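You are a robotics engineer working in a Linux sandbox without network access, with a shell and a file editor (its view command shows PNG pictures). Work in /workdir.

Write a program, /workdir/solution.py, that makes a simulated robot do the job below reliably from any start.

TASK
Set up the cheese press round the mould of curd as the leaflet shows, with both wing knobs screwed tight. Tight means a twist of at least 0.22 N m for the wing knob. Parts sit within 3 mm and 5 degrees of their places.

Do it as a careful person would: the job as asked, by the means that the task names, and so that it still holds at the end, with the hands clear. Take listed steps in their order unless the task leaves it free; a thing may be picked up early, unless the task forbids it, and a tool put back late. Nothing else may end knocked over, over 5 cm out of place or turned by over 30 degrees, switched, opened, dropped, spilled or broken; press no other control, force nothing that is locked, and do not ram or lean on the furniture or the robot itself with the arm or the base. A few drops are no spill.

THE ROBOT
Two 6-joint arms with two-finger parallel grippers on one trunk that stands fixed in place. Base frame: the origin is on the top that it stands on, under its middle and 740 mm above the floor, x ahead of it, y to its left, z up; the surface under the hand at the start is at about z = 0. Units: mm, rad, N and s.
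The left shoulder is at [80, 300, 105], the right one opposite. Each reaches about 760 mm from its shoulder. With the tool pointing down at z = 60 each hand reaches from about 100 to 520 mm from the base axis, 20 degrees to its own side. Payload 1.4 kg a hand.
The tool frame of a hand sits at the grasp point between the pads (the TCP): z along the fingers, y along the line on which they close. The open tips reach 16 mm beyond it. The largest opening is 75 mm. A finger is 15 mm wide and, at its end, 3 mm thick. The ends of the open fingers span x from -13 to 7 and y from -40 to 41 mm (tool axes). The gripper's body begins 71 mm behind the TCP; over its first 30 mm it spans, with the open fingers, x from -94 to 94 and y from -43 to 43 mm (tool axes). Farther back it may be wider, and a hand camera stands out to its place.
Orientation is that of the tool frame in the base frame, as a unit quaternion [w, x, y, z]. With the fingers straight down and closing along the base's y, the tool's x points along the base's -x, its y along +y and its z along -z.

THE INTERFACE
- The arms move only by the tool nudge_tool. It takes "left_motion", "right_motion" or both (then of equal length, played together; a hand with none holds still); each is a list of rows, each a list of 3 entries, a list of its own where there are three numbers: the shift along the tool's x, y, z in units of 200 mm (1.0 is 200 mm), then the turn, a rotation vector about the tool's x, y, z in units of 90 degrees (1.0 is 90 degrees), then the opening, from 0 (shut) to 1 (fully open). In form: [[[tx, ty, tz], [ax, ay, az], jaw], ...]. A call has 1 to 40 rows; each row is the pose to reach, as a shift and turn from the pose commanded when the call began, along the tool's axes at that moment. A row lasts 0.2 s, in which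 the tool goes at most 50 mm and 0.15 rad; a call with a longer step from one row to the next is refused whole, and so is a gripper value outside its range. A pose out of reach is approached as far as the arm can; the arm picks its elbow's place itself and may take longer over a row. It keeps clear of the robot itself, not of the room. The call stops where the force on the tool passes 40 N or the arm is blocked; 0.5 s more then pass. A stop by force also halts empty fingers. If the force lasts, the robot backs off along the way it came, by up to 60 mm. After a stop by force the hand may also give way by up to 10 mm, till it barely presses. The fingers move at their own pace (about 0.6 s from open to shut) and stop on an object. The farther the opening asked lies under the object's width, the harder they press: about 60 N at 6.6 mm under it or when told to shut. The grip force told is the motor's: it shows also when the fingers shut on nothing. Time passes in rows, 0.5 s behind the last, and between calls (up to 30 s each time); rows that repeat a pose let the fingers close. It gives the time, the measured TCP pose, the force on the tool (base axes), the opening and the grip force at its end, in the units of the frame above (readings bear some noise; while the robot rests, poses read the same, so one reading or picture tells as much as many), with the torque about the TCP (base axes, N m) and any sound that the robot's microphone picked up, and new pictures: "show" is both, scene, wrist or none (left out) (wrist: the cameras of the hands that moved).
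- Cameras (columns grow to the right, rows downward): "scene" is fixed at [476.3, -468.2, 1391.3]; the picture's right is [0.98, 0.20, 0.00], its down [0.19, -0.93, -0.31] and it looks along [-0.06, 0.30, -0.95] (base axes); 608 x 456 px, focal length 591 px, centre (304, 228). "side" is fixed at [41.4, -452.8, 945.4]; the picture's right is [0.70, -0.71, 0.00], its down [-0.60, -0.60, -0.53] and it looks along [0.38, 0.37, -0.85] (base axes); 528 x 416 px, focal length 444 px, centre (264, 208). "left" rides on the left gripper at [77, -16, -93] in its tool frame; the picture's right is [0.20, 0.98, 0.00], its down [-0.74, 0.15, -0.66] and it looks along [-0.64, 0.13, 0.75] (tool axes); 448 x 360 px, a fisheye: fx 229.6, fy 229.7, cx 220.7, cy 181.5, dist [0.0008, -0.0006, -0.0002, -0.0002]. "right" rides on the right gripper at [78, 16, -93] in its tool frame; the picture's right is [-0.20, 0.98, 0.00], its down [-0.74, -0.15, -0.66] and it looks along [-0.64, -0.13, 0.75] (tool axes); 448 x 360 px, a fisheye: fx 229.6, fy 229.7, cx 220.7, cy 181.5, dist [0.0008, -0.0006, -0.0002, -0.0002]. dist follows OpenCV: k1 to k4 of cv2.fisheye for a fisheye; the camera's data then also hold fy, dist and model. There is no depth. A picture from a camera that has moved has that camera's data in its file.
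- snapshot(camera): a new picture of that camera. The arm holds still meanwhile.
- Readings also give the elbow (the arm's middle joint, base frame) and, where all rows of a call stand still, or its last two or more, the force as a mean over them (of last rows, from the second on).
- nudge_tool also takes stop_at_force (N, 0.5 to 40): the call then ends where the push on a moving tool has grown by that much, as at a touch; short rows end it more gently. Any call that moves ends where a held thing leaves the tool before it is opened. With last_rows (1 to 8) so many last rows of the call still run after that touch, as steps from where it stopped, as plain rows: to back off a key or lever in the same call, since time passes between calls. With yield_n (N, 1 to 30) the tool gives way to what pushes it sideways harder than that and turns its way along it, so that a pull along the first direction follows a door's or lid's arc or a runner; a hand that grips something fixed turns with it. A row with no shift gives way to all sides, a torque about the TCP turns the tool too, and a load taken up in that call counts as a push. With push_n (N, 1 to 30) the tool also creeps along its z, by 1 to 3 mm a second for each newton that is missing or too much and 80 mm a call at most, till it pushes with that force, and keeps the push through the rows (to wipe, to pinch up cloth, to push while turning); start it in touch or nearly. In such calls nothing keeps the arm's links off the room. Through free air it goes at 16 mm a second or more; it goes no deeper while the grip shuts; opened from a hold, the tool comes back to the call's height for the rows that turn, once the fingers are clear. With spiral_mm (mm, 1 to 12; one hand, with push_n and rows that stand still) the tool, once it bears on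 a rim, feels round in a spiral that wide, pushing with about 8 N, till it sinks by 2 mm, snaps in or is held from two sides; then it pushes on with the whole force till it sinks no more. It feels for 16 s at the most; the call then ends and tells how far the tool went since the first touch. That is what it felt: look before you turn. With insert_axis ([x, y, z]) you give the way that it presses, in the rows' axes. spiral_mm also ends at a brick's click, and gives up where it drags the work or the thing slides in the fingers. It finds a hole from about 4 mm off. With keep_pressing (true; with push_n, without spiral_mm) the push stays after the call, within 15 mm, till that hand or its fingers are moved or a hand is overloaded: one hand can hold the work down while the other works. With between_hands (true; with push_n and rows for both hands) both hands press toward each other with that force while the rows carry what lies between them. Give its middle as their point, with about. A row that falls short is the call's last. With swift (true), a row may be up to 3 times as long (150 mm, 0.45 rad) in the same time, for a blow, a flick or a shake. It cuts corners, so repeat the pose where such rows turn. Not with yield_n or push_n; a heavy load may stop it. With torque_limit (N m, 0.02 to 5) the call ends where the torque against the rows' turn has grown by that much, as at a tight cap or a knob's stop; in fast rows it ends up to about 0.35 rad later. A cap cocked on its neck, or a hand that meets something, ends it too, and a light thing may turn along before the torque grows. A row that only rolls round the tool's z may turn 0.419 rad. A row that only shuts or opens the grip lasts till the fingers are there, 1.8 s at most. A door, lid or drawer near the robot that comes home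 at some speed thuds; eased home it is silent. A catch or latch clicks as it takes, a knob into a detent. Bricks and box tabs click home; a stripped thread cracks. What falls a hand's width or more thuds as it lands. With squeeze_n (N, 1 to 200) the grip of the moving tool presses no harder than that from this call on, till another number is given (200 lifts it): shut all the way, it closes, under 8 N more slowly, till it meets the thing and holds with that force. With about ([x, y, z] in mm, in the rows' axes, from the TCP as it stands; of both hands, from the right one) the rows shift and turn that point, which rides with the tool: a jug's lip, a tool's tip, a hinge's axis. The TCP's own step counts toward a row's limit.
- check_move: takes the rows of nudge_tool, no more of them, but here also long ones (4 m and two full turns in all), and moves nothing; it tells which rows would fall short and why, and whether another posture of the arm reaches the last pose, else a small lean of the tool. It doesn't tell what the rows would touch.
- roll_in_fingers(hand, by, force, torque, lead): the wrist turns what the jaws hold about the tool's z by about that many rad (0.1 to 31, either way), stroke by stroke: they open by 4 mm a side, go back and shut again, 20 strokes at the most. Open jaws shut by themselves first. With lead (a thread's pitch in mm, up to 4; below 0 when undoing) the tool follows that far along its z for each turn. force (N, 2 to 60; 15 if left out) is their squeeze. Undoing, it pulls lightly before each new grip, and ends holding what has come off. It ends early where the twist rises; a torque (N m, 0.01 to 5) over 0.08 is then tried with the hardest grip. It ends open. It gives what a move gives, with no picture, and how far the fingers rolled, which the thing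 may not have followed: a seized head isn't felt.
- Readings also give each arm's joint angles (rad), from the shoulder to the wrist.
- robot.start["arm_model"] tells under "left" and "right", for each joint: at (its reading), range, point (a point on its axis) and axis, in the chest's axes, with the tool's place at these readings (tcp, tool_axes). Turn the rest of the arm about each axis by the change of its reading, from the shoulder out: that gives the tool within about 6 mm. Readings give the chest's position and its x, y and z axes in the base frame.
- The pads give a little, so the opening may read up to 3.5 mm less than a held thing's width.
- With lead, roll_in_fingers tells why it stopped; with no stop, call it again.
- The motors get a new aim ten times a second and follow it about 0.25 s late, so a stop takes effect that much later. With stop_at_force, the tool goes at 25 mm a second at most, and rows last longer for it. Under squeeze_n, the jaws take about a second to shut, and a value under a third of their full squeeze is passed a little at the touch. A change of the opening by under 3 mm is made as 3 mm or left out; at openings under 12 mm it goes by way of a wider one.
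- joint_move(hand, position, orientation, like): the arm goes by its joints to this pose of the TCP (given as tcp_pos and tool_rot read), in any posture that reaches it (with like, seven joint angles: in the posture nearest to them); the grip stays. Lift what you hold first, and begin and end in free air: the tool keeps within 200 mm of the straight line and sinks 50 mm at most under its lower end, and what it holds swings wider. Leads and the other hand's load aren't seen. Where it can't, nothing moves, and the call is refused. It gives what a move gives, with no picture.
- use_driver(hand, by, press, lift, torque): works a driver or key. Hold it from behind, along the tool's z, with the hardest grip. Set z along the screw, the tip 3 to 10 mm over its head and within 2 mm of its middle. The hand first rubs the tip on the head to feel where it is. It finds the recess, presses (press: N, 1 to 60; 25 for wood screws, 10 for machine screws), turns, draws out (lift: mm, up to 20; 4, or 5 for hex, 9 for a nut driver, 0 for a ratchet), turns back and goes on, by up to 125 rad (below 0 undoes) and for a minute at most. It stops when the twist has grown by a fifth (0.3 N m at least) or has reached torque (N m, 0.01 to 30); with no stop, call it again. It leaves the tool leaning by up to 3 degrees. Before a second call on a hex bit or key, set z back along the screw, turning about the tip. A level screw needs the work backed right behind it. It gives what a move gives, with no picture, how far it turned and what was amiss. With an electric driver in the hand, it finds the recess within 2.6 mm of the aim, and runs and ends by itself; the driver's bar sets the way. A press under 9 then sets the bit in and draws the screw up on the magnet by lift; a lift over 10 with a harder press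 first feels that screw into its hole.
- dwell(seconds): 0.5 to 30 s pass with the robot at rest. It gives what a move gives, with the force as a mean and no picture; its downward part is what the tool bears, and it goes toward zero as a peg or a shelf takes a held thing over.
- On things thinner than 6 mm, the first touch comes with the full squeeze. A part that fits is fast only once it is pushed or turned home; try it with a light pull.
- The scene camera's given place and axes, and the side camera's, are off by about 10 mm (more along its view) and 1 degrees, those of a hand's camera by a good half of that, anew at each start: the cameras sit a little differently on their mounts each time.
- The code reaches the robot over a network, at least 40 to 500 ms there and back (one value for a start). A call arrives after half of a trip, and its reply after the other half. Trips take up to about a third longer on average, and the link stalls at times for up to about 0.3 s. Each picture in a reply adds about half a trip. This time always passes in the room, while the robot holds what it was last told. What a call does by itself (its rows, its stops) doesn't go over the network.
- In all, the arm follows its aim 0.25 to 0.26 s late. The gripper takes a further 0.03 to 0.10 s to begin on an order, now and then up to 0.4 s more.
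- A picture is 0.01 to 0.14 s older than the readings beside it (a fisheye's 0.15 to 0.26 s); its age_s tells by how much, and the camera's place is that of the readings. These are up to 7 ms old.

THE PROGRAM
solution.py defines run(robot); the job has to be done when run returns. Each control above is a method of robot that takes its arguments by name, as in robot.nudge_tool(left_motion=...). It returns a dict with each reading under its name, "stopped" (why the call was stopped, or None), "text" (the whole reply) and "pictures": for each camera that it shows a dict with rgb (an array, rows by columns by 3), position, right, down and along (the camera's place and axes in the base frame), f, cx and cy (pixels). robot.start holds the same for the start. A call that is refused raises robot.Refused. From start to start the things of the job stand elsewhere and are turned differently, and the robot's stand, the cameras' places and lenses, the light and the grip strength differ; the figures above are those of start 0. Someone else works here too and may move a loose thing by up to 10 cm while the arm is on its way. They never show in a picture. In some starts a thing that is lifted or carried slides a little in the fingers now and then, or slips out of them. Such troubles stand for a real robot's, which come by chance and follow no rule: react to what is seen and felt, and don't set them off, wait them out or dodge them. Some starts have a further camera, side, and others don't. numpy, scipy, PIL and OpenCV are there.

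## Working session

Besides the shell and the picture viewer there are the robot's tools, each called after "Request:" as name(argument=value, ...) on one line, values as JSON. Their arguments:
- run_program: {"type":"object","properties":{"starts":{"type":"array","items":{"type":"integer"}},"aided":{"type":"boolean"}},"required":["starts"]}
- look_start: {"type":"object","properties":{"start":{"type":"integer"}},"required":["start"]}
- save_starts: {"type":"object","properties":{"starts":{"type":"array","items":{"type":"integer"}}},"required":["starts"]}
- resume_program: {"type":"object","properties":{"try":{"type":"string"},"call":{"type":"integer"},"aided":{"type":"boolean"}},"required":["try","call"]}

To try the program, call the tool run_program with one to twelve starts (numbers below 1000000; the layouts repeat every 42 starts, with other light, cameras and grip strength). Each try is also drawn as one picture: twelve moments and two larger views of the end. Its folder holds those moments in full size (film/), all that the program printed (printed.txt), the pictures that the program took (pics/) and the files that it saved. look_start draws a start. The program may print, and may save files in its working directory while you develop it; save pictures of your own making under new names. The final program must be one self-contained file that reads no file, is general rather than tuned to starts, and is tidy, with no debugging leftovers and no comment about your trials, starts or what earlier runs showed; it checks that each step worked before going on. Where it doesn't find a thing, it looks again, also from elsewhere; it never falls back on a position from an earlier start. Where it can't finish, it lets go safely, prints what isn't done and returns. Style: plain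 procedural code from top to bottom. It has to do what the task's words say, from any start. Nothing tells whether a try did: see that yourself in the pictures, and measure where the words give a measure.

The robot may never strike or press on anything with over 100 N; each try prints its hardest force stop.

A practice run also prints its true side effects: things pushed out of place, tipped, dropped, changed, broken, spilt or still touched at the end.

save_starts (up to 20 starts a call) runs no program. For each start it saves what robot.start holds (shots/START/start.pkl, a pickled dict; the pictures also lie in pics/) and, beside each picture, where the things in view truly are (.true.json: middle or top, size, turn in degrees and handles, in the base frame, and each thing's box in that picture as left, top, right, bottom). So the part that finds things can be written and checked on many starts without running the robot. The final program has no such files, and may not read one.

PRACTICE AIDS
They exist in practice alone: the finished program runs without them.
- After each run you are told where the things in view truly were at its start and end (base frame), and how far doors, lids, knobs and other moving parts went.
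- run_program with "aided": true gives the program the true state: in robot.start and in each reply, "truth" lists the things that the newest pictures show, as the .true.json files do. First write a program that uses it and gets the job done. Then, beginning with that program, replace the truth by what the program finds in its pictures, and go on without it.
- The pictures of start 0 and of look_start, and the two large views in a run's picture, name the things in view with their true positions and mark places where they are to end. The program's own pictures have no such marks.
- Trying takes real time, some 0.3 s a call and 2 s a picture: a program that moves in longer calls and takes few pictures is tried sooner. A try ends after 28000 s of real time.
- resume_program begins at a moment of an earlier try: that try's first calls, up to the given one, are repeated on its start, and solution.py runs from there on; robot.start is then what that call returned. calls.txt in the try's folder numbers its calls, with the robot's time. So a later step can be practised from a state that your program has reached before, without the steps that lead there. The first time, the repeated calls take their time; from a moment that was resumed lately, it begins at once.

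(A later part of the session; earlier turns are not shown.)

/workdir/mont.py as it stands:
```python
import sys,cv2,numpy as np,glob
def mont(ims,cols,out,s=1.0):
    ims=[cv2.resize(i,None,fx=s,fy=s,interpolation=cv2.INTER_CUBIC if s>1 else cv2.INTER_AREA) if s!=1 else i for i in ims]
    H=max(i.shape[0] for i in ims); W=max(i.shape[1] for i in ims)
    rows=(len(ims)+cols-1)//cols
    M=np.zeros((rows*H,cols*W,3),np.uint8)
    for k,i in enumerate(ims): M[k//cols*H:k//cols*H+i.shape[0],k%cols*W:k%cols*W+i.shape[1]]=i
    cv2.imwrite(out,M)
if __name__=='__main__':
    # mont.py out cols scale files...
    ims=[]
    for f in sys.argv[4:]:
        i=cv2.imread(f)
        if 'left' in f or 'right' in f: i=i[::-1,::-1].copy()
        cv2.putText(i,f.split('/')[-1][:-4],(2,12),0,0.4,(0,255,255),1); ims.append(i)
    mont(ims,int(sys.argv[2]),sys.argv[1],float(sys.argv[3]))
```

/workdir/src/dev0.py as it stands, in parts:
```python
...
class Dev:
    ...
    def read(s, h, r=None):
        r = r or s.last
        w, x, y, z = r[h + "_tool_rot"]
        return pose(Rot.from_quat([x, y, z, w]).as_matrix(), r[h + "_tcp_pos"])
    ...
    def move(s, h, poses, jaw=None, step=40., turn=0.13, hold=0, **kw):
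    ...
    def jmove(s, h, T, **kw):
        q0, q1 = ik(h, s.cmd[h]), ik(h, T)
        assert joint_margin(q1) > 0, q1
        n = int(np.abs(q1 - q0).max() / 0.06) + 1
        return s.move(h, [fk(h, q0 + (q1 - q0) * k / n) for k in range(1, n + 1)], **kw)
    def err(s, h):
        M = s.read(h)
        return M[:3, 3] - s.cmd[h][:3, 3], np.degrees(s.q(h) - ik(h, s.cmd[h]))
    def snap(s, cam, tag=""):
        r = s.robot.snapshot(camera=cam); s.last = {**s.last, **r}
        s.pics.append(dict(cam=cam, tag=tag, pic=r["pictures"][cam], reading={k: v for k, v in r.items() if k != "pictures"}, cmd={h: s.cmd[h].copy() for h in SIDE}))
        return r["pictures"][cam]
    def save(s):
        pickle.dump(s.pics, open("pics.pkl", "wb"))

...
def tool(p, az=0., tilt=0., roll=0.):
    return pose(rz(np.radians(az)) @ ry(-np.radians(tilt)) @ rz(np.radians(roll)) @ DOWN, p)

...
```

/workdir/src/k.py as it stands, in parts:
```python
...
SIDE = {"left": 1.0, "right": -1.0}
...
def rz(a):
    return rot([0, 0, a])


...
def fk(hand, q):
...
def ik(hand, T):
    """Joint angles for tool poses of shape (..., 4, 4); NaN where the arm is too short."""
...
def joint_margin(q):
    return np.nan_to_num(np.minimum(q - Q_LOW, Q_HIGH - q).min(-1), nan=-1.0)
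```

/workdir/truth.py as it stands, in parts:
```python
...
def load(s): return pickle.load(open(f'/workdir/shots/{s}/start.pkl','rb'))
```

Request:
run_program(starts=[4])

```text
start 4: the program ran to its end; ended at 138 s after 126 calls; force stops 0; side effects: none; picture: runs/007_start4/film.png
truly, at the start (base frame, mm): cheese press base middle [549.0, 174.0, 112.0], turned 176.0 degrees; whey dish middle [269.0, 391.0, 11.0], turned -16.0 degrees; curd mould middle [108.0, -139.0, 36.0], turned 45.0 degrees; follower disc middle [377.0, -104.0, 23.0], turned 28.0 degrees; pusher block middle [441.0, 33.0, 13.0], turned 0.0 degrees; wooden pressing bar middle [248.0, 87.0, 24.0], turned -83.0 degrees; gauge pin middle [456.0, 354.0, 53.0], turned -90.0 degrees; press spring middle [395.0, 363.0, 29.0], turned -23.0 degrees; press spring middle [520.0, 436.0, 19.0], turned 107.0 degrees; metal cross bar middle [313.0, 94.0, 19.0], turned -83.0 degrees; nylon washer middle [399.0, 503.0, 23.0], turned -90.0 degrees; nylon washer middle [399.0, 453.0, 23.0], turned -90.0 degrees; wing knob middle [127.0, 30.0, 10.0], turned 57.0 degrees; wing knob middle [403.0, -303.0, 10.0], turned 147.0 degrees; leaflet middle [638.0, -222.0, 133.0], turned -84.0 degrees; peg board middle [427.0, 429.0, 18.0], turned -90.0 degrees
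truly, at the end (base frame, mm): cheese press base middle [549.0, 174.0, 112.0], turned 176.0 degrees; whey dish middle [269.0, 391.0, 11.0], turned -16.0 degrees; curd mould middle [108.0, -139.0, 36.0], turned 45.0 degrees; follower disc middle [377.0, -104.0, 23.0], turned 28.0 degrees; pusher block middle [441.0, 33.0, 13.0], turned 0.0 degrees; wooden pressing bar middle [248.0, 87.0, 24.0], turned -83.0 degrees; gauge pin middle [456.0, 354.0, 53.0], turned -90.0 degrees; press spring middle [395.0, 363.0, 29.0], turned -23.0 degrees; press spring middle [520.0, 436.0, 19.0], turned 107.0 degrees; metal cross bar middle [313.0, 94.0, 19.0], turned -83.0 degrees; nylon washer middle [399.0, 503.0, 23.0], turned -90.0 degrees; nylon washer middle [399.0, 453.0, 23.0], turned -90.0 degrees; wing knob middle [127.0, 30.0, 10.0], turned 57.0 degrees; wing knob middle [403.0, -303.0, 10.0], turned 147.0 degrees; peg board middle [427.0, 429.0, 18.0], turned -90.0 degrees; leaflet middle [638.0, -222.0, 133.0], turned -84.0 degrees
0.0, 0.4]
left_torque: [0.01, 0.0, 0.0]
left_finger_gap: 74.9
left_grip_force: 0.1
left_joint angles: [-0.855, 0.073, 0.0, 1.798, 1.285, 1.58, -0.84]
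left_elbow: [86.0, 330.0, 368.0]
right_tcp_pos: [298.9, -329.8, 16.1]
right_tool_rot: [0.003, 0.004, 1.0, -0.004]
right_contact_force: [1.3, 1.0, 4.2]
right_torque: [-0.01, -0.04, 0.03]
right_finger_gap: 0.0
right_grip_force: 36.7
right_joint angles: [-0.101, 0.136, 0.0, 2.126, 0.874, 1.58, -0.093]
right_elbow: [115.8, -305.9, 367.1]
right joints allow a turn about the tool's z of: [2.269, -2.094]
chest position: [0.0, -0.0, 105.0]
chest axes: [[1.0, 0.0, 0.0], [0.0, 1.0, 0.0], [0.0, 0.0, 1.0]]
stopped in row 3 (right hand): the force on the tool changed by as much as was asked; the commanded pose now lies on the row's line, as far along as the tool got
clock: 118.9
left_tcp_pos: [203.9, 517.4, 113.5]
left_tool_rot: [-0.008, -0.008, 1.0, -0.002]
left_contact_force: [-0.3, -0.1, -0.5]
left_mean force: [-0.06, 0.02, -0.23]
left_torque: [-0.01, -0.03, -0.01]
left_finger_gap: 74.9
left_grip_force: 0.1
left_joint angles: [-0.855, 0.073, 0.0, 1.798, 1.285, 1.58, -0.84]
left_elbow: [86.0, 330.0, 368.0]
right_tcp_pos: [298.6, -330.0, 16.1]
right_tool_rot: [0.002, 0.004, 1.0, -0.003]
right_contact_force: [-0.3, 1.2, 1.1]
right_mean force: [-0.14, 0.3, 1.7]
right_torque: [0.01, 0.0, -0.01]
right_finger_gap: 0.0
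right_grip_force: 36.7
right_joint angles: [-0.103, 0.136, 0.0, 2.126, 0.874, 1.578, -0.094]
right_elbow: [115.8, -305.9, 367.1]
chest position: [0.0, -0.0, 105.0]
chest axes: [[1.0, 0.0, 0.0], [0.0, 1.0, 0.0], [0.0, 0.0, 1.0]]
right hand would fall short: row 1 (row 1: joint 4 at its end (1 is at the shoulder); short by 136.0 mm and 0.0 rad; no clear posture reaches the last pose from here)
clock: 121.0
left_tcp_pos: [203.9, 517.4, 113.5]
left_tool_rot: [-0.008, -0.008, 1.0, -0.002]
left_contact_force: [0.1, 0.0, 1.7]
left_torque: [-0.02, 0.03, -0.04]
left_finger_gap: 74.9
left_grip_force: 0.0
left_joint angles: [-0.855, 0.073, 0.0, 1.798, 1.285, 1.58, -0.84]
left_elbow: [86.0, 330.0, 368.0]
right_tcp_pos: [301.3, -330.0, 70.9]
right_tool_rot: [-0.004, 0.004, 1.0, -0.003]
right_contact_force: [0.2, -0.6, -0.3]
right_torque: [-0.01, -0.04, 0.0]
right_finger_gap: 0.0
right_grip_force: 36.7
right_joint angles: [-0.101, 0.086, 0.0, 1.953, 1.108, 1.578, -0.093]
right_elbow: [102.2, -304.0, 367.8]
chest position: [0.0, -0.0, 105.0]
chest axes: [[1.0, 0.0, 0.0], [0.0, 1.0, 0.0], [0.0, 0.0, 1.0]]
real 97.6949622631073
```

```bash
cd /workdir; R=$(ls -d runs/* | tail -1); python3 - $R <<'E'
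import pickle,sys,numpy as np
np.set_printoptions(precision=2,suppress=True,linewidth=170)
L=pickle.load(open(sys.argv[1]+'/log.pkl','rb'))
for i,(tag,u,q,f,M,C,t) in enumerate(L):
    if i<53 and (i%2==0 or i>49) or i>103: print(i,tag,f"{t:.1f}",'q',np.degrees(q-L[0][1]) if i<53 else M[:3,3],'u-q',np.degrees(u-q),'F',f)
E
grep -v "^left\|^chest" $R/printed.txt | tail -42
```

```text
0 go 3.0 q [ 0.19 -0.64 -0.2   1.18  0.04  1.06] u-q [-0.19  0.64  0.2  -1.18 -0.04 -1.06] F [-0.1   0.7   0.    0.01  0.04 -0.05]
2 stair 4.7 q [ 0.19 -0.01 -0.09  0.72  0.26  1.06] u-q [ 0.13  0.81 -0.71  0.08  0.54 -0.26] F [-1.   -0.1  -0.9  -0.01  0.02 -0.02]
4 stair 6.5 q [ 0.3   0.96 -0.49  0.72  1.07  1.11] u-q [ 0.34  0.64 -1.11  0.88  0.53  0.49] F [-2.4  -0.8  -2.8   0.06 -0.04 -0.01]
6 stair 8.2 q [ 0.59  1.36 -1.01  1.29  1.75  1.46] u-q [ 0.37  1.04 -1.39  1.11  0.65  0.94] F [-1.9  -0.7  -2.3  -0.01 -0.04  0.04]
8 stair 10.0 q [ 0.88  2.56 -2.09  2.1   2.56  2.55] u-q [ 0.4   0.64 -1.11  1.1   0.64  0.65] F [-2.1  -0.7  -2.    0.01  0.03  0.05]
10 stair 11.9 q [ 1.28  3.19 -2.78  3.01  3.42  3.35] u-q [ 0.32  0.81 -1.22  0.99  0.58  0.65] F [-1.9  -0.9  -1.7   0.03  0.01  0.03]
12 stair 13.7 q [ 1.28  3.19 -2.9   3.01  3.36  3.35] u-q [ 0.    0.01 -0.3   0.19 -0.16 -0.15] F [-0.1  -0.1  -0.6   0.    0.02 -0.02]
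14 stair 15.5 q [ 0.99  3.19 -2.9   3.01  2.96  3.12] u-q [-0.03 -0.79  0.5  -0.61 -0.56 -0.72] F [ 1.2   1.4   0.7  -0.02  0.   -0.04]
16 stair 17.3 q [ 0.99  2.45 -2.27  2.61  2.44  2.55] u-q [-0.35 -0.85  0.67 -1.01 -0.84 -0.95] F [ 2.    0.8   1.6  -0.05  0.01 -0.02]
18 stair 19.1 q [ 0.88  1.88 -1.46  1.7   1.75  2.03] u-q [-0.56 -1.08  0.66 -0.9  -0.95 -1.23] F [ 2.5   0.3   1.9  -0.04  0.01 -0.09]
20 stair 20.8 q [ 0.59  1.25 -0.78  1.01  0.84  1.23] u-q [-0.59 -1.25  0.78 -1.01 -0.84 -1.23] F [ 1.8   0.6   1.3   0.    0.02 -0.06]
22 stair 22.6 q [0.19 0.16 0.14 0.09 0.15 0.31] u-q [-0.51 -0.96  0.66 -0.89 -0.95 -1.11] F [ 1.7   0.1   1.4   0.    0.   -0.06]
24 stair 24.3 q [-0.1  -0.42  0.71 -0.6  -0.77 -0.49] u-q [-0.54 -1.18  0.89 -1.   -0.83 -1.11] F [ 1.9   0.7   2.    0.03  0.06 -0.04]
26 stair 26.1 q [-0.44 -1.45  1.69 -1.57 -1.45 -1.18] u-q [-0.52 -0.95  0.71 -0.83 -0.95 -1.22] F [ 2.2   0.6   2.1  -0.01  0.02 -0.05]
28 stair 27.9 q [-0.84 -2.13  2.49 -2.49 -2.37 -2.15] u-q [-0.44 -1.07  0.71 -0.71 -0.83 -1.05] F [ 1.    0.4   2.5  -0.02  0.03 -0.02]
30 stair 29.6 q [-1.13 -2.94  3.41 -3.29 -2.94 -2.95] u-q [-0.47 -1.06  0.59 -0.71 -1.06 -1.05] F [ 1.8   1.    0.8  -0.01  0.04 -0.01]
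32 stair 31.4 q [-1.13 -2.94  3.52 -3.29 -2.94 -2.95] u-q [-0.15 -0.26 -0.32  0.09 -0.26 -0.25] F [ 0.6   0.5  -0.1  -0.03  0.01 -0.03]
34 stair 33.2 q [-0.9  -2.94  3.52 -3.29 -2.89 -2.9 ] u-q [-0.06  0.54 -1.12  0.89  0.49  0.5 ] F [ 0.1  -0.9   0.2   0.04 -0.02  0.03]
36 stair 35.0 q [-0.73 -2.31  2.83 -2.6  -2.26 -2.27] u-q [ 0.09  0.71 -1.23  1.    0.66  0.67] F [-1.7  -0.5  -1.8   0.03 -0.04  0.04]
38 stair 36.7 q [-0.73 -1.85  2.32 -1.97 -1.57 -1.46] u-q [ 0.41  1.05 -1.52  1.17  0.77  0.66] F [-1.3  -0.4  -2.1  -0.01 -0.02  0.02]
40 stair 38.5 q [-0.33 -0.82  1.   -0.83 -0.54 -0.66] u-q [ 0.33  0.82 -1.    0.83  0.54  0.66] F [-1.3  -1.9  -2.3   0.04 -0.04  0.06]
42 stair 40.3 q [-0.1  -0.13  0.54 -0.2  -0.14  0.02] u-q [ 0.42  0.93 -1.34  1.    0.94  0.78] F [-1.2  -1.   -2.    0.03 -0.03  0.07]
44 stair 42.0 q [0.19 0.39 0.03 0.38 0.84 0.71] u-q [ 0.45  1.21 -1.63  1.22  0.76  0.89] F [-1.6  -0.9  -2.6  -0.02  0.01  0.05]
46 stair 43.9 q [ 0.36  1.36 -1.18  1.58  1.52  1.34] u-q [ 0.6   1.04 -1.22  0.82  0.88  1.06] F [-2.   -0.8  -1.8   0.02 -0.05  0.04]
48 stair 45.7 q [ 0.99  2.28 -1.98  2.21  2.56  2.55] u-q [ 0.29  0.92 -1.22  0.99  0.64  0.65] F [-2.   -1.1  -1.2   0.02 -0.03  0.03]
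50 stair 47.5 q [ 1.16  2.85 -2.61  2.9   3.36  3.12] u-q [ 0.44  1.15 -1.39  1.1   0.64  0.88] F [-1.9  -1.4  -1.7   0.   -0.03  0.01]
51 dwell 53.2 q [ 1.28  2.96 -2.78  2.9   3.42  3.23] u-q [ 0.32  1.04 -1.22  1.1   0.58  0.77] F [-1.3  -0.2  -1.2   0.07 -0.03  0.07]
52 go 57.0 q [ 25.46  27.37 -35.1  -15.61   3.13   2.83] u-q [ 0.32  1.46 -2.12 -0.96  1.    1.04] F [-2.7  -2.2  -2.4  -0.07  0.01  0.03]
104 go 113.2 q [ 303.8 -330.    84.2] u-q [-0.24  1.09  0.02  0.7  -0.41 -0.93] F [-0.5   0.2   1.7  -0.03 -0.05 -0.05]
105 touch 117.3 q [ 298.9 -329.8   16.1] u-q [-0.24  2.29  1.45 -3.42 -0.53 -0.7 ] F [ 1.3   1.    4.2  -0.01 -0.04  0.03]
106 dwell 118.9 q [ 298.6 -330.    16.1] u-q [-0.13  2.29  1.45 -3.42 -0.41 -0.64] F [-0.3   1.2   1.1   0.01  0.   -0.01]
107 up40 120.0 q [ 300.5 -330.1   47.5] u-q [ -0.13   4.87   6.38 -10.52  -0.41  -0.7 ] F [-0.7   1.5  -0.1  -0.01 -0.02 -0.03]
108 jm 121.0 q [ 301.3 -330.    70.9] u-q [-0.24 -1.03 -1.07  1.79 -0.41 -0.7 ] F [ 0.2  -0.6  -0.3  -0.01 -0.04  0.  ]
109 jm2 121.8 q [ 297.2 -329.3   72. ] u-q [-0.24 -1.03 -1.07  0.76 -0.41 -0.7 ] F [ 0.1   0.6  -0.3  -0.02 -0.02 -0.01]
110 a 123.1 q [ 342.5 -299.9  119.4] u-q [ 0.16  0.89 -1.04  1.72 -0.3  -2.02] F [-2.3  -0.4  -1.5  -0.02  0.   -0.02]
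111 b 124.4 q [ 297.9 -331.3   79.5] u-q [-0.24 -1.32  0.94 -1.42 -0.41  1.76] F [ 2.6   0.3  -0.3  -0.02  0.04  0.02]
112 c 125.7 q [ 255.7 -360.4   50.6] u-q [-0.26 -0.71  0.51 -1.37 -0.58  1.64] F [ 1.6  -1.    0.    0.01  0.03  0.01]
113 b 127.0 q [ 300.4 -330.8   78.5] u-q [ 0.16  0.98 -1.3   1.44 -0.41 -1.62] F [-2.   -0.2  -0.5  -0.03 -0.03 -0.02]
114 a 128.2 q [ 341.3 -300.3  118.6] u-q [ 0.16  1.29 -1.55  2.07 -0.3  -1.91] F [-1.6  -0.5  -1.7   0.01 -0.03 -0.01]
115 b 129.5 q [ 297.7 -329.    80.8] u-q [-0.64 -1.09  1.05 -1.71 -0.41  1.36] F [ 2.2  -0.3   0.3   0.06  0.04  0.03]
116 c 130.9 q [ 256.9 -360.6   50.1] u-q [-0.26 -0.6   0.28 -0.97 -0.58  1.24] F [ 2.2  -0.2   0.5  -0.04  0.03  0.03]
117 b 132.2 q [ 300.1 -330.7   77.6] u-q [ 0.16  1.21 -1.58  1.85 -0.41 -1.62] F [-2.3   0.    0.1  -0.03 -0.03 -0.01]
118 a 133.5 q [ 340.8 -299.6  118.3] u-q [ 0.1   1.18 -1.67  2.07 -0.3  -1.91] F [-1.8   0.2  -0.4  -0.03  0.03 -0.06]
119 b 134.8 q [ 297.6 -330.9   79.8] u-q [-0.36 -1.2   0.94 -1.54 -0.41  1.59] F [1.7  0.2  0.2  0.   0.01 0.04]
120 c 136.1 q [ 257.6 -361.    50.5] u-q [-0.26 -1.23  1.02 -1.48 -0.58  1.41] F [ 1.7  -0.5   0.    0.03  0.02  0.04]
121 b 137.5 q [ 300.3 -331.1   80.1] u-q [ 0.16  0.57 -0.55  0.7  -0.41 -1.22] F [-1.7  -0.6  -0.4  -0.01 -0.07 -0.05]
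STOPPED stopped in row 3 (right hand): the force on the tool changed by as much as was asked; the commanded pose now lies on the row's line, as far along as the tool got
clock: 117.3
right_tcp_pos: [298.9, -329.8, 16.1]
right_tool_rot: [0.003, 0.004, 1.0, -0.004]
right_contact_force: [1.3, 1.0, 4.2]
right_torque: [-0.01, -0.04, 0.03]
right_finger_gap: 0.0
right_grip_force: 36.7
right_joint angles: [-0.101, 0.136, 0.0, 2.126, 0.874, 1.58, -0.093]
right_elbow: [115.8, -305.9, 367.1]
right joints allow a turn about the tool's z of: [2.269, -2.094]
stopped in row 3 (right hand): the force on the tool changed by as much as was asked; the commanded pose now lies on the row's line, as far along as the tool got
clock: 118.9
right_tcp_pos: [298.6, -330.0, 16.1]
right_tool_rot: [0.002, 0.004, 1.0, -0.003]
right_contact_force: [-0.3, 1.2, 1.1]
right_mean force: [-0.14, 0.3, 1.7]
right_torque: [0.01, 0.0, -0.01]
right_finger_gap: 0.0
right_grip_force: 36.7
right_joint angles: [-0.103, 0.136, 0.0, 2.126, 0.874, 1.578, -0.094]
right_elbow: [115.8, -305.9, 367.1]
right hand would fall short: row 1 (row 1: joint 4 at its end (1 is at the shoulder); short by 136.0 mm and 0.0 rad; no clear posture reaches the last pose from here)
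clock: 121.0
right_tcp_pos: [301.3, -330.0, 70.9]
right_tool_rot: [-0.004, 0.004, 1.0, -0.003]
right_contact_force: [0.2, -0.6, -0.3]
right_torque: [-0.01, -0.04, 0.0]
right_finger_gap: 0.0
right_grip_force: 36.7
right_joint angles: [-0.101, 0.086, 0.0, 1.953, 1.108, 1.578, -0.093]
right_elbow: [102.2, -304.0, 367.8]
real 97.6949622631073
```

```bash
cd /workdir
cat > src/e4.py <<'E'
def run(robot):
    d = Dev(robot)
    h = "right"
    k = np.array([403., -303, 10])
    for p, az, tilt in [([415,-303,40],0,3),([405,-303,35],60,0),([405,-303,35],-60,0),([400,-303,30],-100,0),([400,-303,30],100,0),([385,-303,35],0,20)]:
        T = tool(p, az, tilt); print(joint_margin(ik(h, T)))
        d.move(h, tool(np.array(p)+[0,0,25], az, tilt+3)); d.move(h, T); d.snap(h, "knob")
    d.move(h, tool([350,-303,120],0,10))
    h = "left"
    d.move(h, tool([250,500,130],0,5))
    for p, az, tilt in [([395,480,65],0,8),([385,480,55],0,25),([385,480,65],50,15)]:
        T = tool(p, az, tilt); print(joint_margin(ik(h, T)))
        d.move(h, T); d.snap(h, "washer")
    d.move(h, tool([350,450,130],0,15))
    for p, az, tilt in [([420,354,115],0,25),([385,363,85],0,15)]:
        T = tool(p, az, tilt); print(joint_margin(ik(h, T)))
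        d.move(h, T); d.snap(h, "pin")
    d.move(h, tool([330,300,180],0,20))
    rod = np.array([549-95*np.cos(np.radians(4)), 174+95*np.sin(np.radians(4)), 0])
    d.move(h, tool([380,200,260],-15,32))
    d.move(h, tool(rod+[5,0,255],-15,32)); d.snap(h, "rod")
    d.move(h, tool(rod+[25,0,265],-15,45)); d.snap(h, "rod")
    d.move(h, tool(rod+[-50,14,240],-15,32)); d.snap(h, "rod")
    d.move(h, tool(rod+[-50,14,100],-15,32)); d.snap(h, "rod")
    d.move(h, tool(rod+[0,0,70],-15,32)); d.snap(h, "rod")
    r = d.move(h, d.cmd[h], jaw=0.0, hold=4); print(r["left_finger_gap"]); d.snap(h, "rod")
    for k in range(9):
        T = d.cmd[h].copy(); T[0, 3] -= 10
        r = d.move(h, T); print(r["left_tcp_pos"], r["left_contact_force"], d.err(h)[0])
        if r["stopped"] or np.linalg.norm(r["left_contact_force"]) > 18: break
    d.move(h, d.read(h)); d.move(h, d.cmd[h], jaw=1.0, hold=4)
    T = d.cmd[h].copy(); T[:3, 3] += [-40, 10, 60]; d.move(h, T)
    d.snap("scene")
    d.save()
E
cat src/k.py src/dev0.py src/e4.py > solution.py
```

```text
(no output)
```

Request:
run_program(starts=[4])

```text
start 4: the program ran to its end; ended at 57 s after 57 calls; force stops 0; side effects: none; picture: runs/008_start4/film.png
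truly, at the start (base frame, mm): cheese press base middle [549.0, 174.0, 112.0], turned 176.0 degrees; whey dish middle [269.0, 391.0, 11.0], turned -16.0 degrees; curd mould middle [108.0, -139.0, 36.0], turned 45.0 degrees; follower disc middle [377.0, -104.0, 23.0], turned 28.0 degrees; pusher block middle [441.0, 33.0, 13.0], turned 0.0 degrees; wooden pressing bar middle [248.0, 87.0, 24.0], turned -83.0 degrees; gauge pin middle [456.0, 354.0, 53.0], turned -90.0 degrees; press spring middle [395.0, 363.0, 29.0], turned -23.0 degrees; press spring middle [520.0, 436.0, 19.0], turned 107.0 degrees; metal cross bar middle [313.0, 94.0, 19.0], turned -83.0 degrees; nylon washer middle [399.0, 503.0, 23.0], turned -90.0 degrees; nylon washer middle [399.0, 453.0, 23.0], turned -90.0 degrees; wing knob middle [127.0, 30.0, 10.0], turned 57.0 degrees; wing knob middle [403.0, -303.0, 10.0], turned 147.0 degrees; leaflet middle [638.0, -222.0, 133.0], turned -84.0 degrees; peg board middle [427.0, 429.0, 18.0], turned -90.0 degrees
truly, at the end (base frame, mm): cheese press base middle [528.0, 151.0, 112.0], turned 162.0 degrees; whey dish middle [220.0, 372.0, 11.0], turned -15.0 degrees; curd mould middle [108.0, -139.0, 36.0], turned 45.0 degrees; follower disc middle [377.0, -104.0, 23.0], turned 28.0 degrees; pusher block middle [441.0, 33.0, 13.0], turned 0.0 degrees; wooden pressing bar middle [248.0, 87.0, 24.0], turned -83.0 degrees; gauge pin middle [456.0, 354.0, 53.0], turned -90.0 degrees; press spring middle [395.0, 363.0, 29.0], turned -23.0 degrees; press spring middle [520.0, 436.0, 19.0], turned 107.0 degrees; metal cross bar middle [313.0, 94.0, 19.0], turned -83.0 degrees; nylon washer middle [399.0, 503.0, 23.0], turned -90.0 degrees; nylon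 washer middle [399.0, 453.0, 23.0], turned -90.0 degrees; wing knob middle [127.0, 30.0, 10.0], turned 57.0 degrees; wing knob middle [403.0, -303.0, 10.0], turned 147.0 degrees; bar rest middle [280.0, 90.0, 7.0], turned -83.0 degrees; leaflet middle [638.0, -222.0, 133.0], turned -84.0 degrees
0.48628593317151414
0.4900970074510391
0.4890932814756408
0.4521800332153463
0.4344294611638233
0.9244058164282742
0.4538130697132603
0.8640239842482362
0.6329042754586511
0.6972020353230584
0.6085211939301296
38.9
[437.4, 173.2, 79.3] [-7.9, -1.3, 4.6] [-6.83 -7.43  9.3 ]
[436.4, 173.7, 75.7] [-0.6, -3.4, 2.7] [ 2.17 -6.93  5.7 ]
[437.7, 174.8, 74.7] [5.6, -3.4, 3.0] [13.47 -5.83  4.7 ]
[433.3, 174.4, 73.8] [7.3, -4.1, 0.9] [19.07 -6.23  3.8 ]
[426.0, 174.6, 73.2] [7.1, -1.9, 0.2] [21.77 -6.03  3.2 ]
[417.5, 175.4, 73.3] [6.8, -4.3, 0.0] [23.27 -5.23  3.3 ]
[407.0, 176.7, 73.3] [5.5, -3.2, -1.2] [22.77 -3.93  3.3 ]
STOPPED stopped in row 1 (left hand): the held thing left the tool; the commanded pose is now the measured one
[381.6, 182.9, 69.0] [1.3, -0.8, -0.7] [ 7.37  2.27 -1.  ]
STOPPED stopped in row 1 (left hand): the held thing left the tool; the commanded pose is now the measured one
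```

```bash
cd /workdir; R=$(ls -d runs/* | tail -1); python3 - $R <<'E'
import pickle,sys,numpy as np,cv2
from mont import mont
L=pickle.load(open(sys.argv[1]+'/pics.pkl','rb'))
ims=[]
for p in L[:-1]:
    i=p['pic']['rgb'][::-1,::-1,::-1][130:330,130:330].astype(float)/255
    if p['tag']=='knob': i=i**0.5
    ims.append((i*255).astype(np.uint8))
mont(ims[:16],4,'v/a.png',2.2)
E
```

```text
(no output)
```

View /workdir/v/a.png

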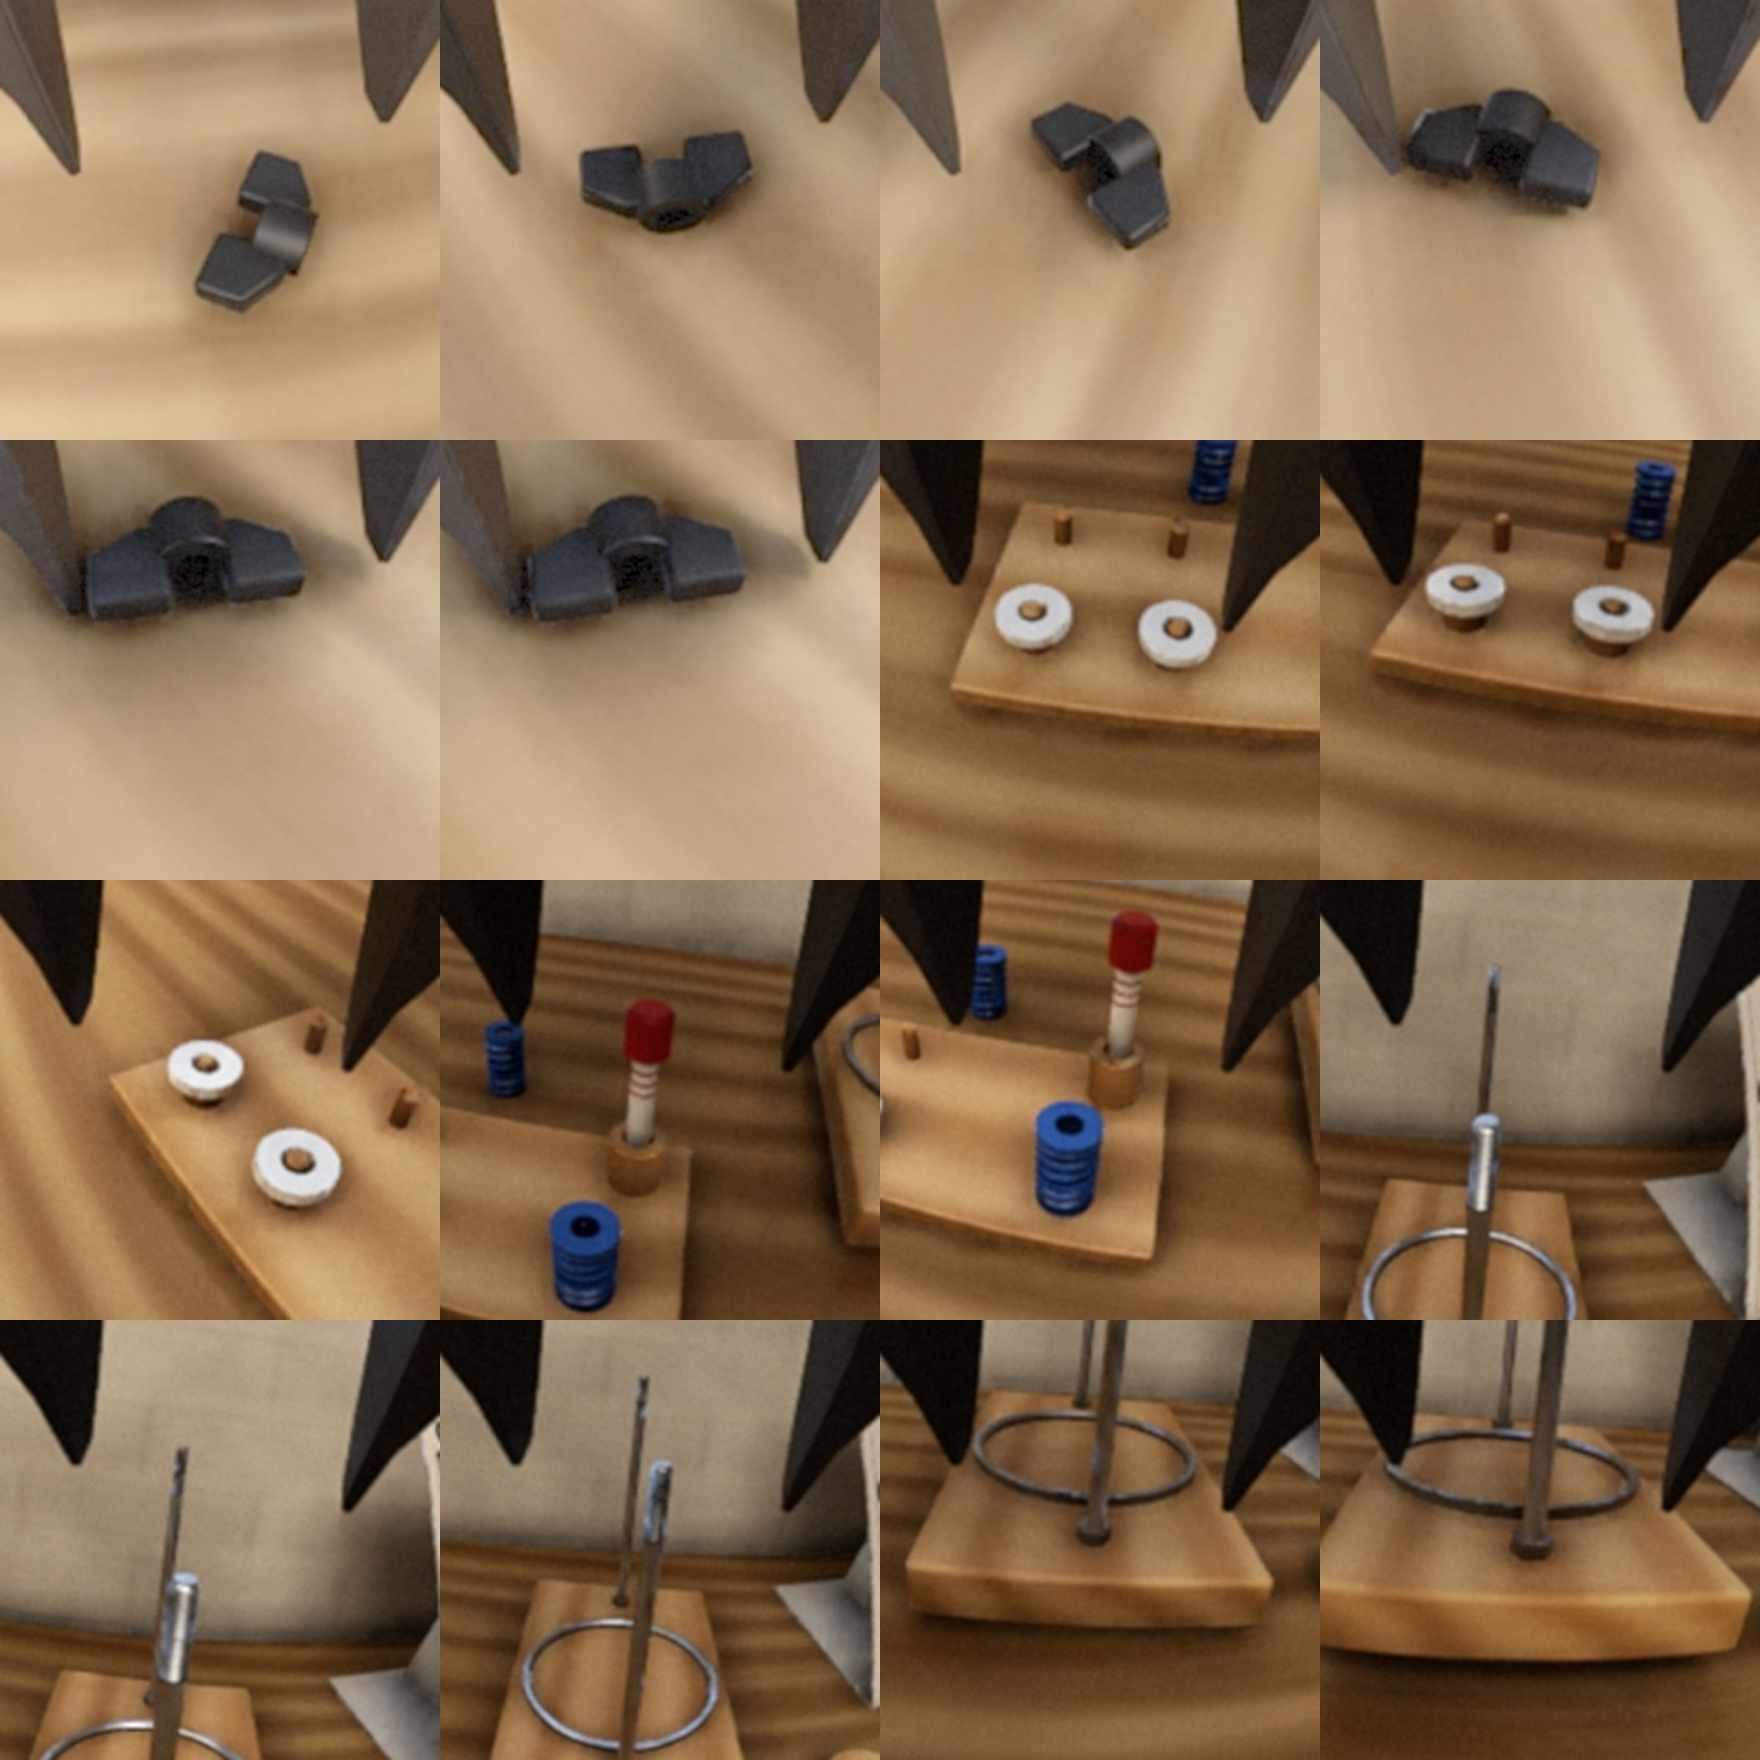

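```bash
cd /workdir; R=$(ls -d runs/* | tail -1); tail -22 $R/calls.txt | head -10; ls $R/pics | tail -6; python3 mont.py v/a.png 3 1.2 $(ls $R/pics/*left.png | tail -2) $(ls $R/pics/*scene.png | tail -1); python3 - $R <<'E'
import pickle,sys,numpy as np,cv2
L=pickle.load(open(sys.argv[1]+'/pics.pkl','rb'))
for p in L[-3:]: print({k:v for k,v in p['reading'].items() if k.startswith('left')})
E
```

```text
36 37.8 s nudge_tool
37 38.0 s snapshot
38 39.5 s nudge_tool
39 39.6 s snapshot
40 41.2 s nudge_tool
41 41.3 s snapshot
42 42.5 s nudge_tool
43 42.7 s snapshot
44 44.9 s nudge_tool
45 45.0 s snapshot
050_left.json
050_left.png
052_left.json
052_left.png
066_scene.json
066_scene.png
{}
{}
{}
```

View /workdir/v/a.png

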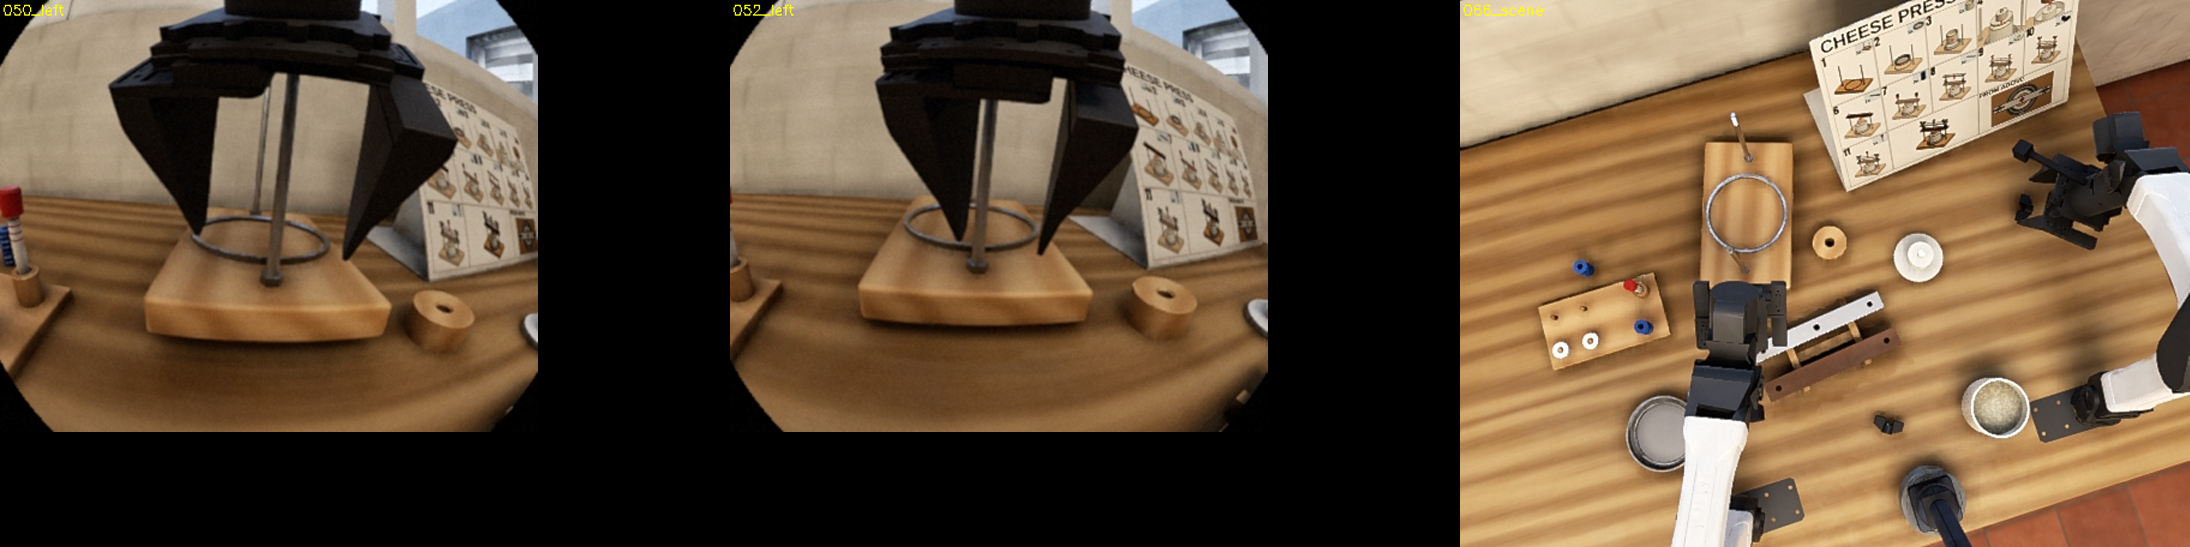

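```bash
cd /workdir
python3 - <<'E'
import re
s=open('/workdir/src/dev0.py').read()
s=s.replace('reading={k: v for k, v in r.items() if k != "pictures"}','reading={k: v for k, v in s.last.items() if k != "pictures"}')
open('/workdir/src/dev0.py','w').write(s)
E
cat > src/e5.py <<'E'
def run(robot):
    d = Dev(robot)
    rng = np.random.default_rng(int(abs(robot.start["pictures"]["scene"]["position"][0])))
    def Q(h, yaw, a, b, c, lean=0, roll=0):
        s = SIDE[h]
        return fk(h, np.array([-s * np.radians(yaw), a, b, c, np.pi / 2 + np.radians(lean), np.radians(roll)]))
    for h in SIDE:
        T = d.cmd[h].copy(); q = ik(h, T)
        yaw = np.degrees(-SIDE[h] * q[0])
        p = np.array([60, 300 * SIDE[h], 0]) + rz(np.radians(yaw)) @ [230, 0, 190]
        T[2, 3] = 150; d.move(h, T)
        d.jmove(h, tool(p, yaw, 12))
        d.jmove(h, Q(h, 100 * SIDE[h], -0.6, 1.9, 1.3))
    d.snap("scene", "park"); 
    if "side" in robot.start["pictures"]: d.snap("side", "park")
    for h in SIDE:
        s = SIDE[h]
        for yaw, r, z, tilt, az, roll, jaw in [(45, 250, 170, 8, 0, 0, 1), (15, 230, 165, 3, 0, 0, 0), (-15, 220, 165, 3, 0, 0, 0.5), (-45, 200, 160, 2, 0, 0, 1), (-45, 230, 280, 30, 0, 0, 1), (-20, 260, 290, 32, 0, 40, 1), (0, 300, 290, 35, -25, 0, 0.2),
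                                         (-10, 380, 300, 42, 0, -40, 1), (-25, 450, 310, 50, 0, -70, 1), (-25, 450, 310, 50, 0, 70, 1), (-10, 250, 290, 30, 30, 0, 1), (10, 200, 140, -5, 0, 50, 1), (20, 200, 130, -12, 0, -50, 1)]:
            yaw *= s
            p = np.array([60, 300 * s, 0]) + rz(np.radians(yaw)) @ [r, 0, z]
            T = tool(p, yaw + az * s, tilt, roll)
            if joint_margin(ik(h, T)) < 0.02: print("skip", yaw, r, z); continue
            d.jmove(h, T, jaw=jaw, hold=1); d.snap(h, "survey")
        d.jmove(h, Q(h, 100 * s, -0.6, 1.9, 1.3))
    d.snap("scene", "park")
    d.save()
E
cat src/k.py src/dev0.py src/e5.py > solution.py
```

```text
(no output)
```

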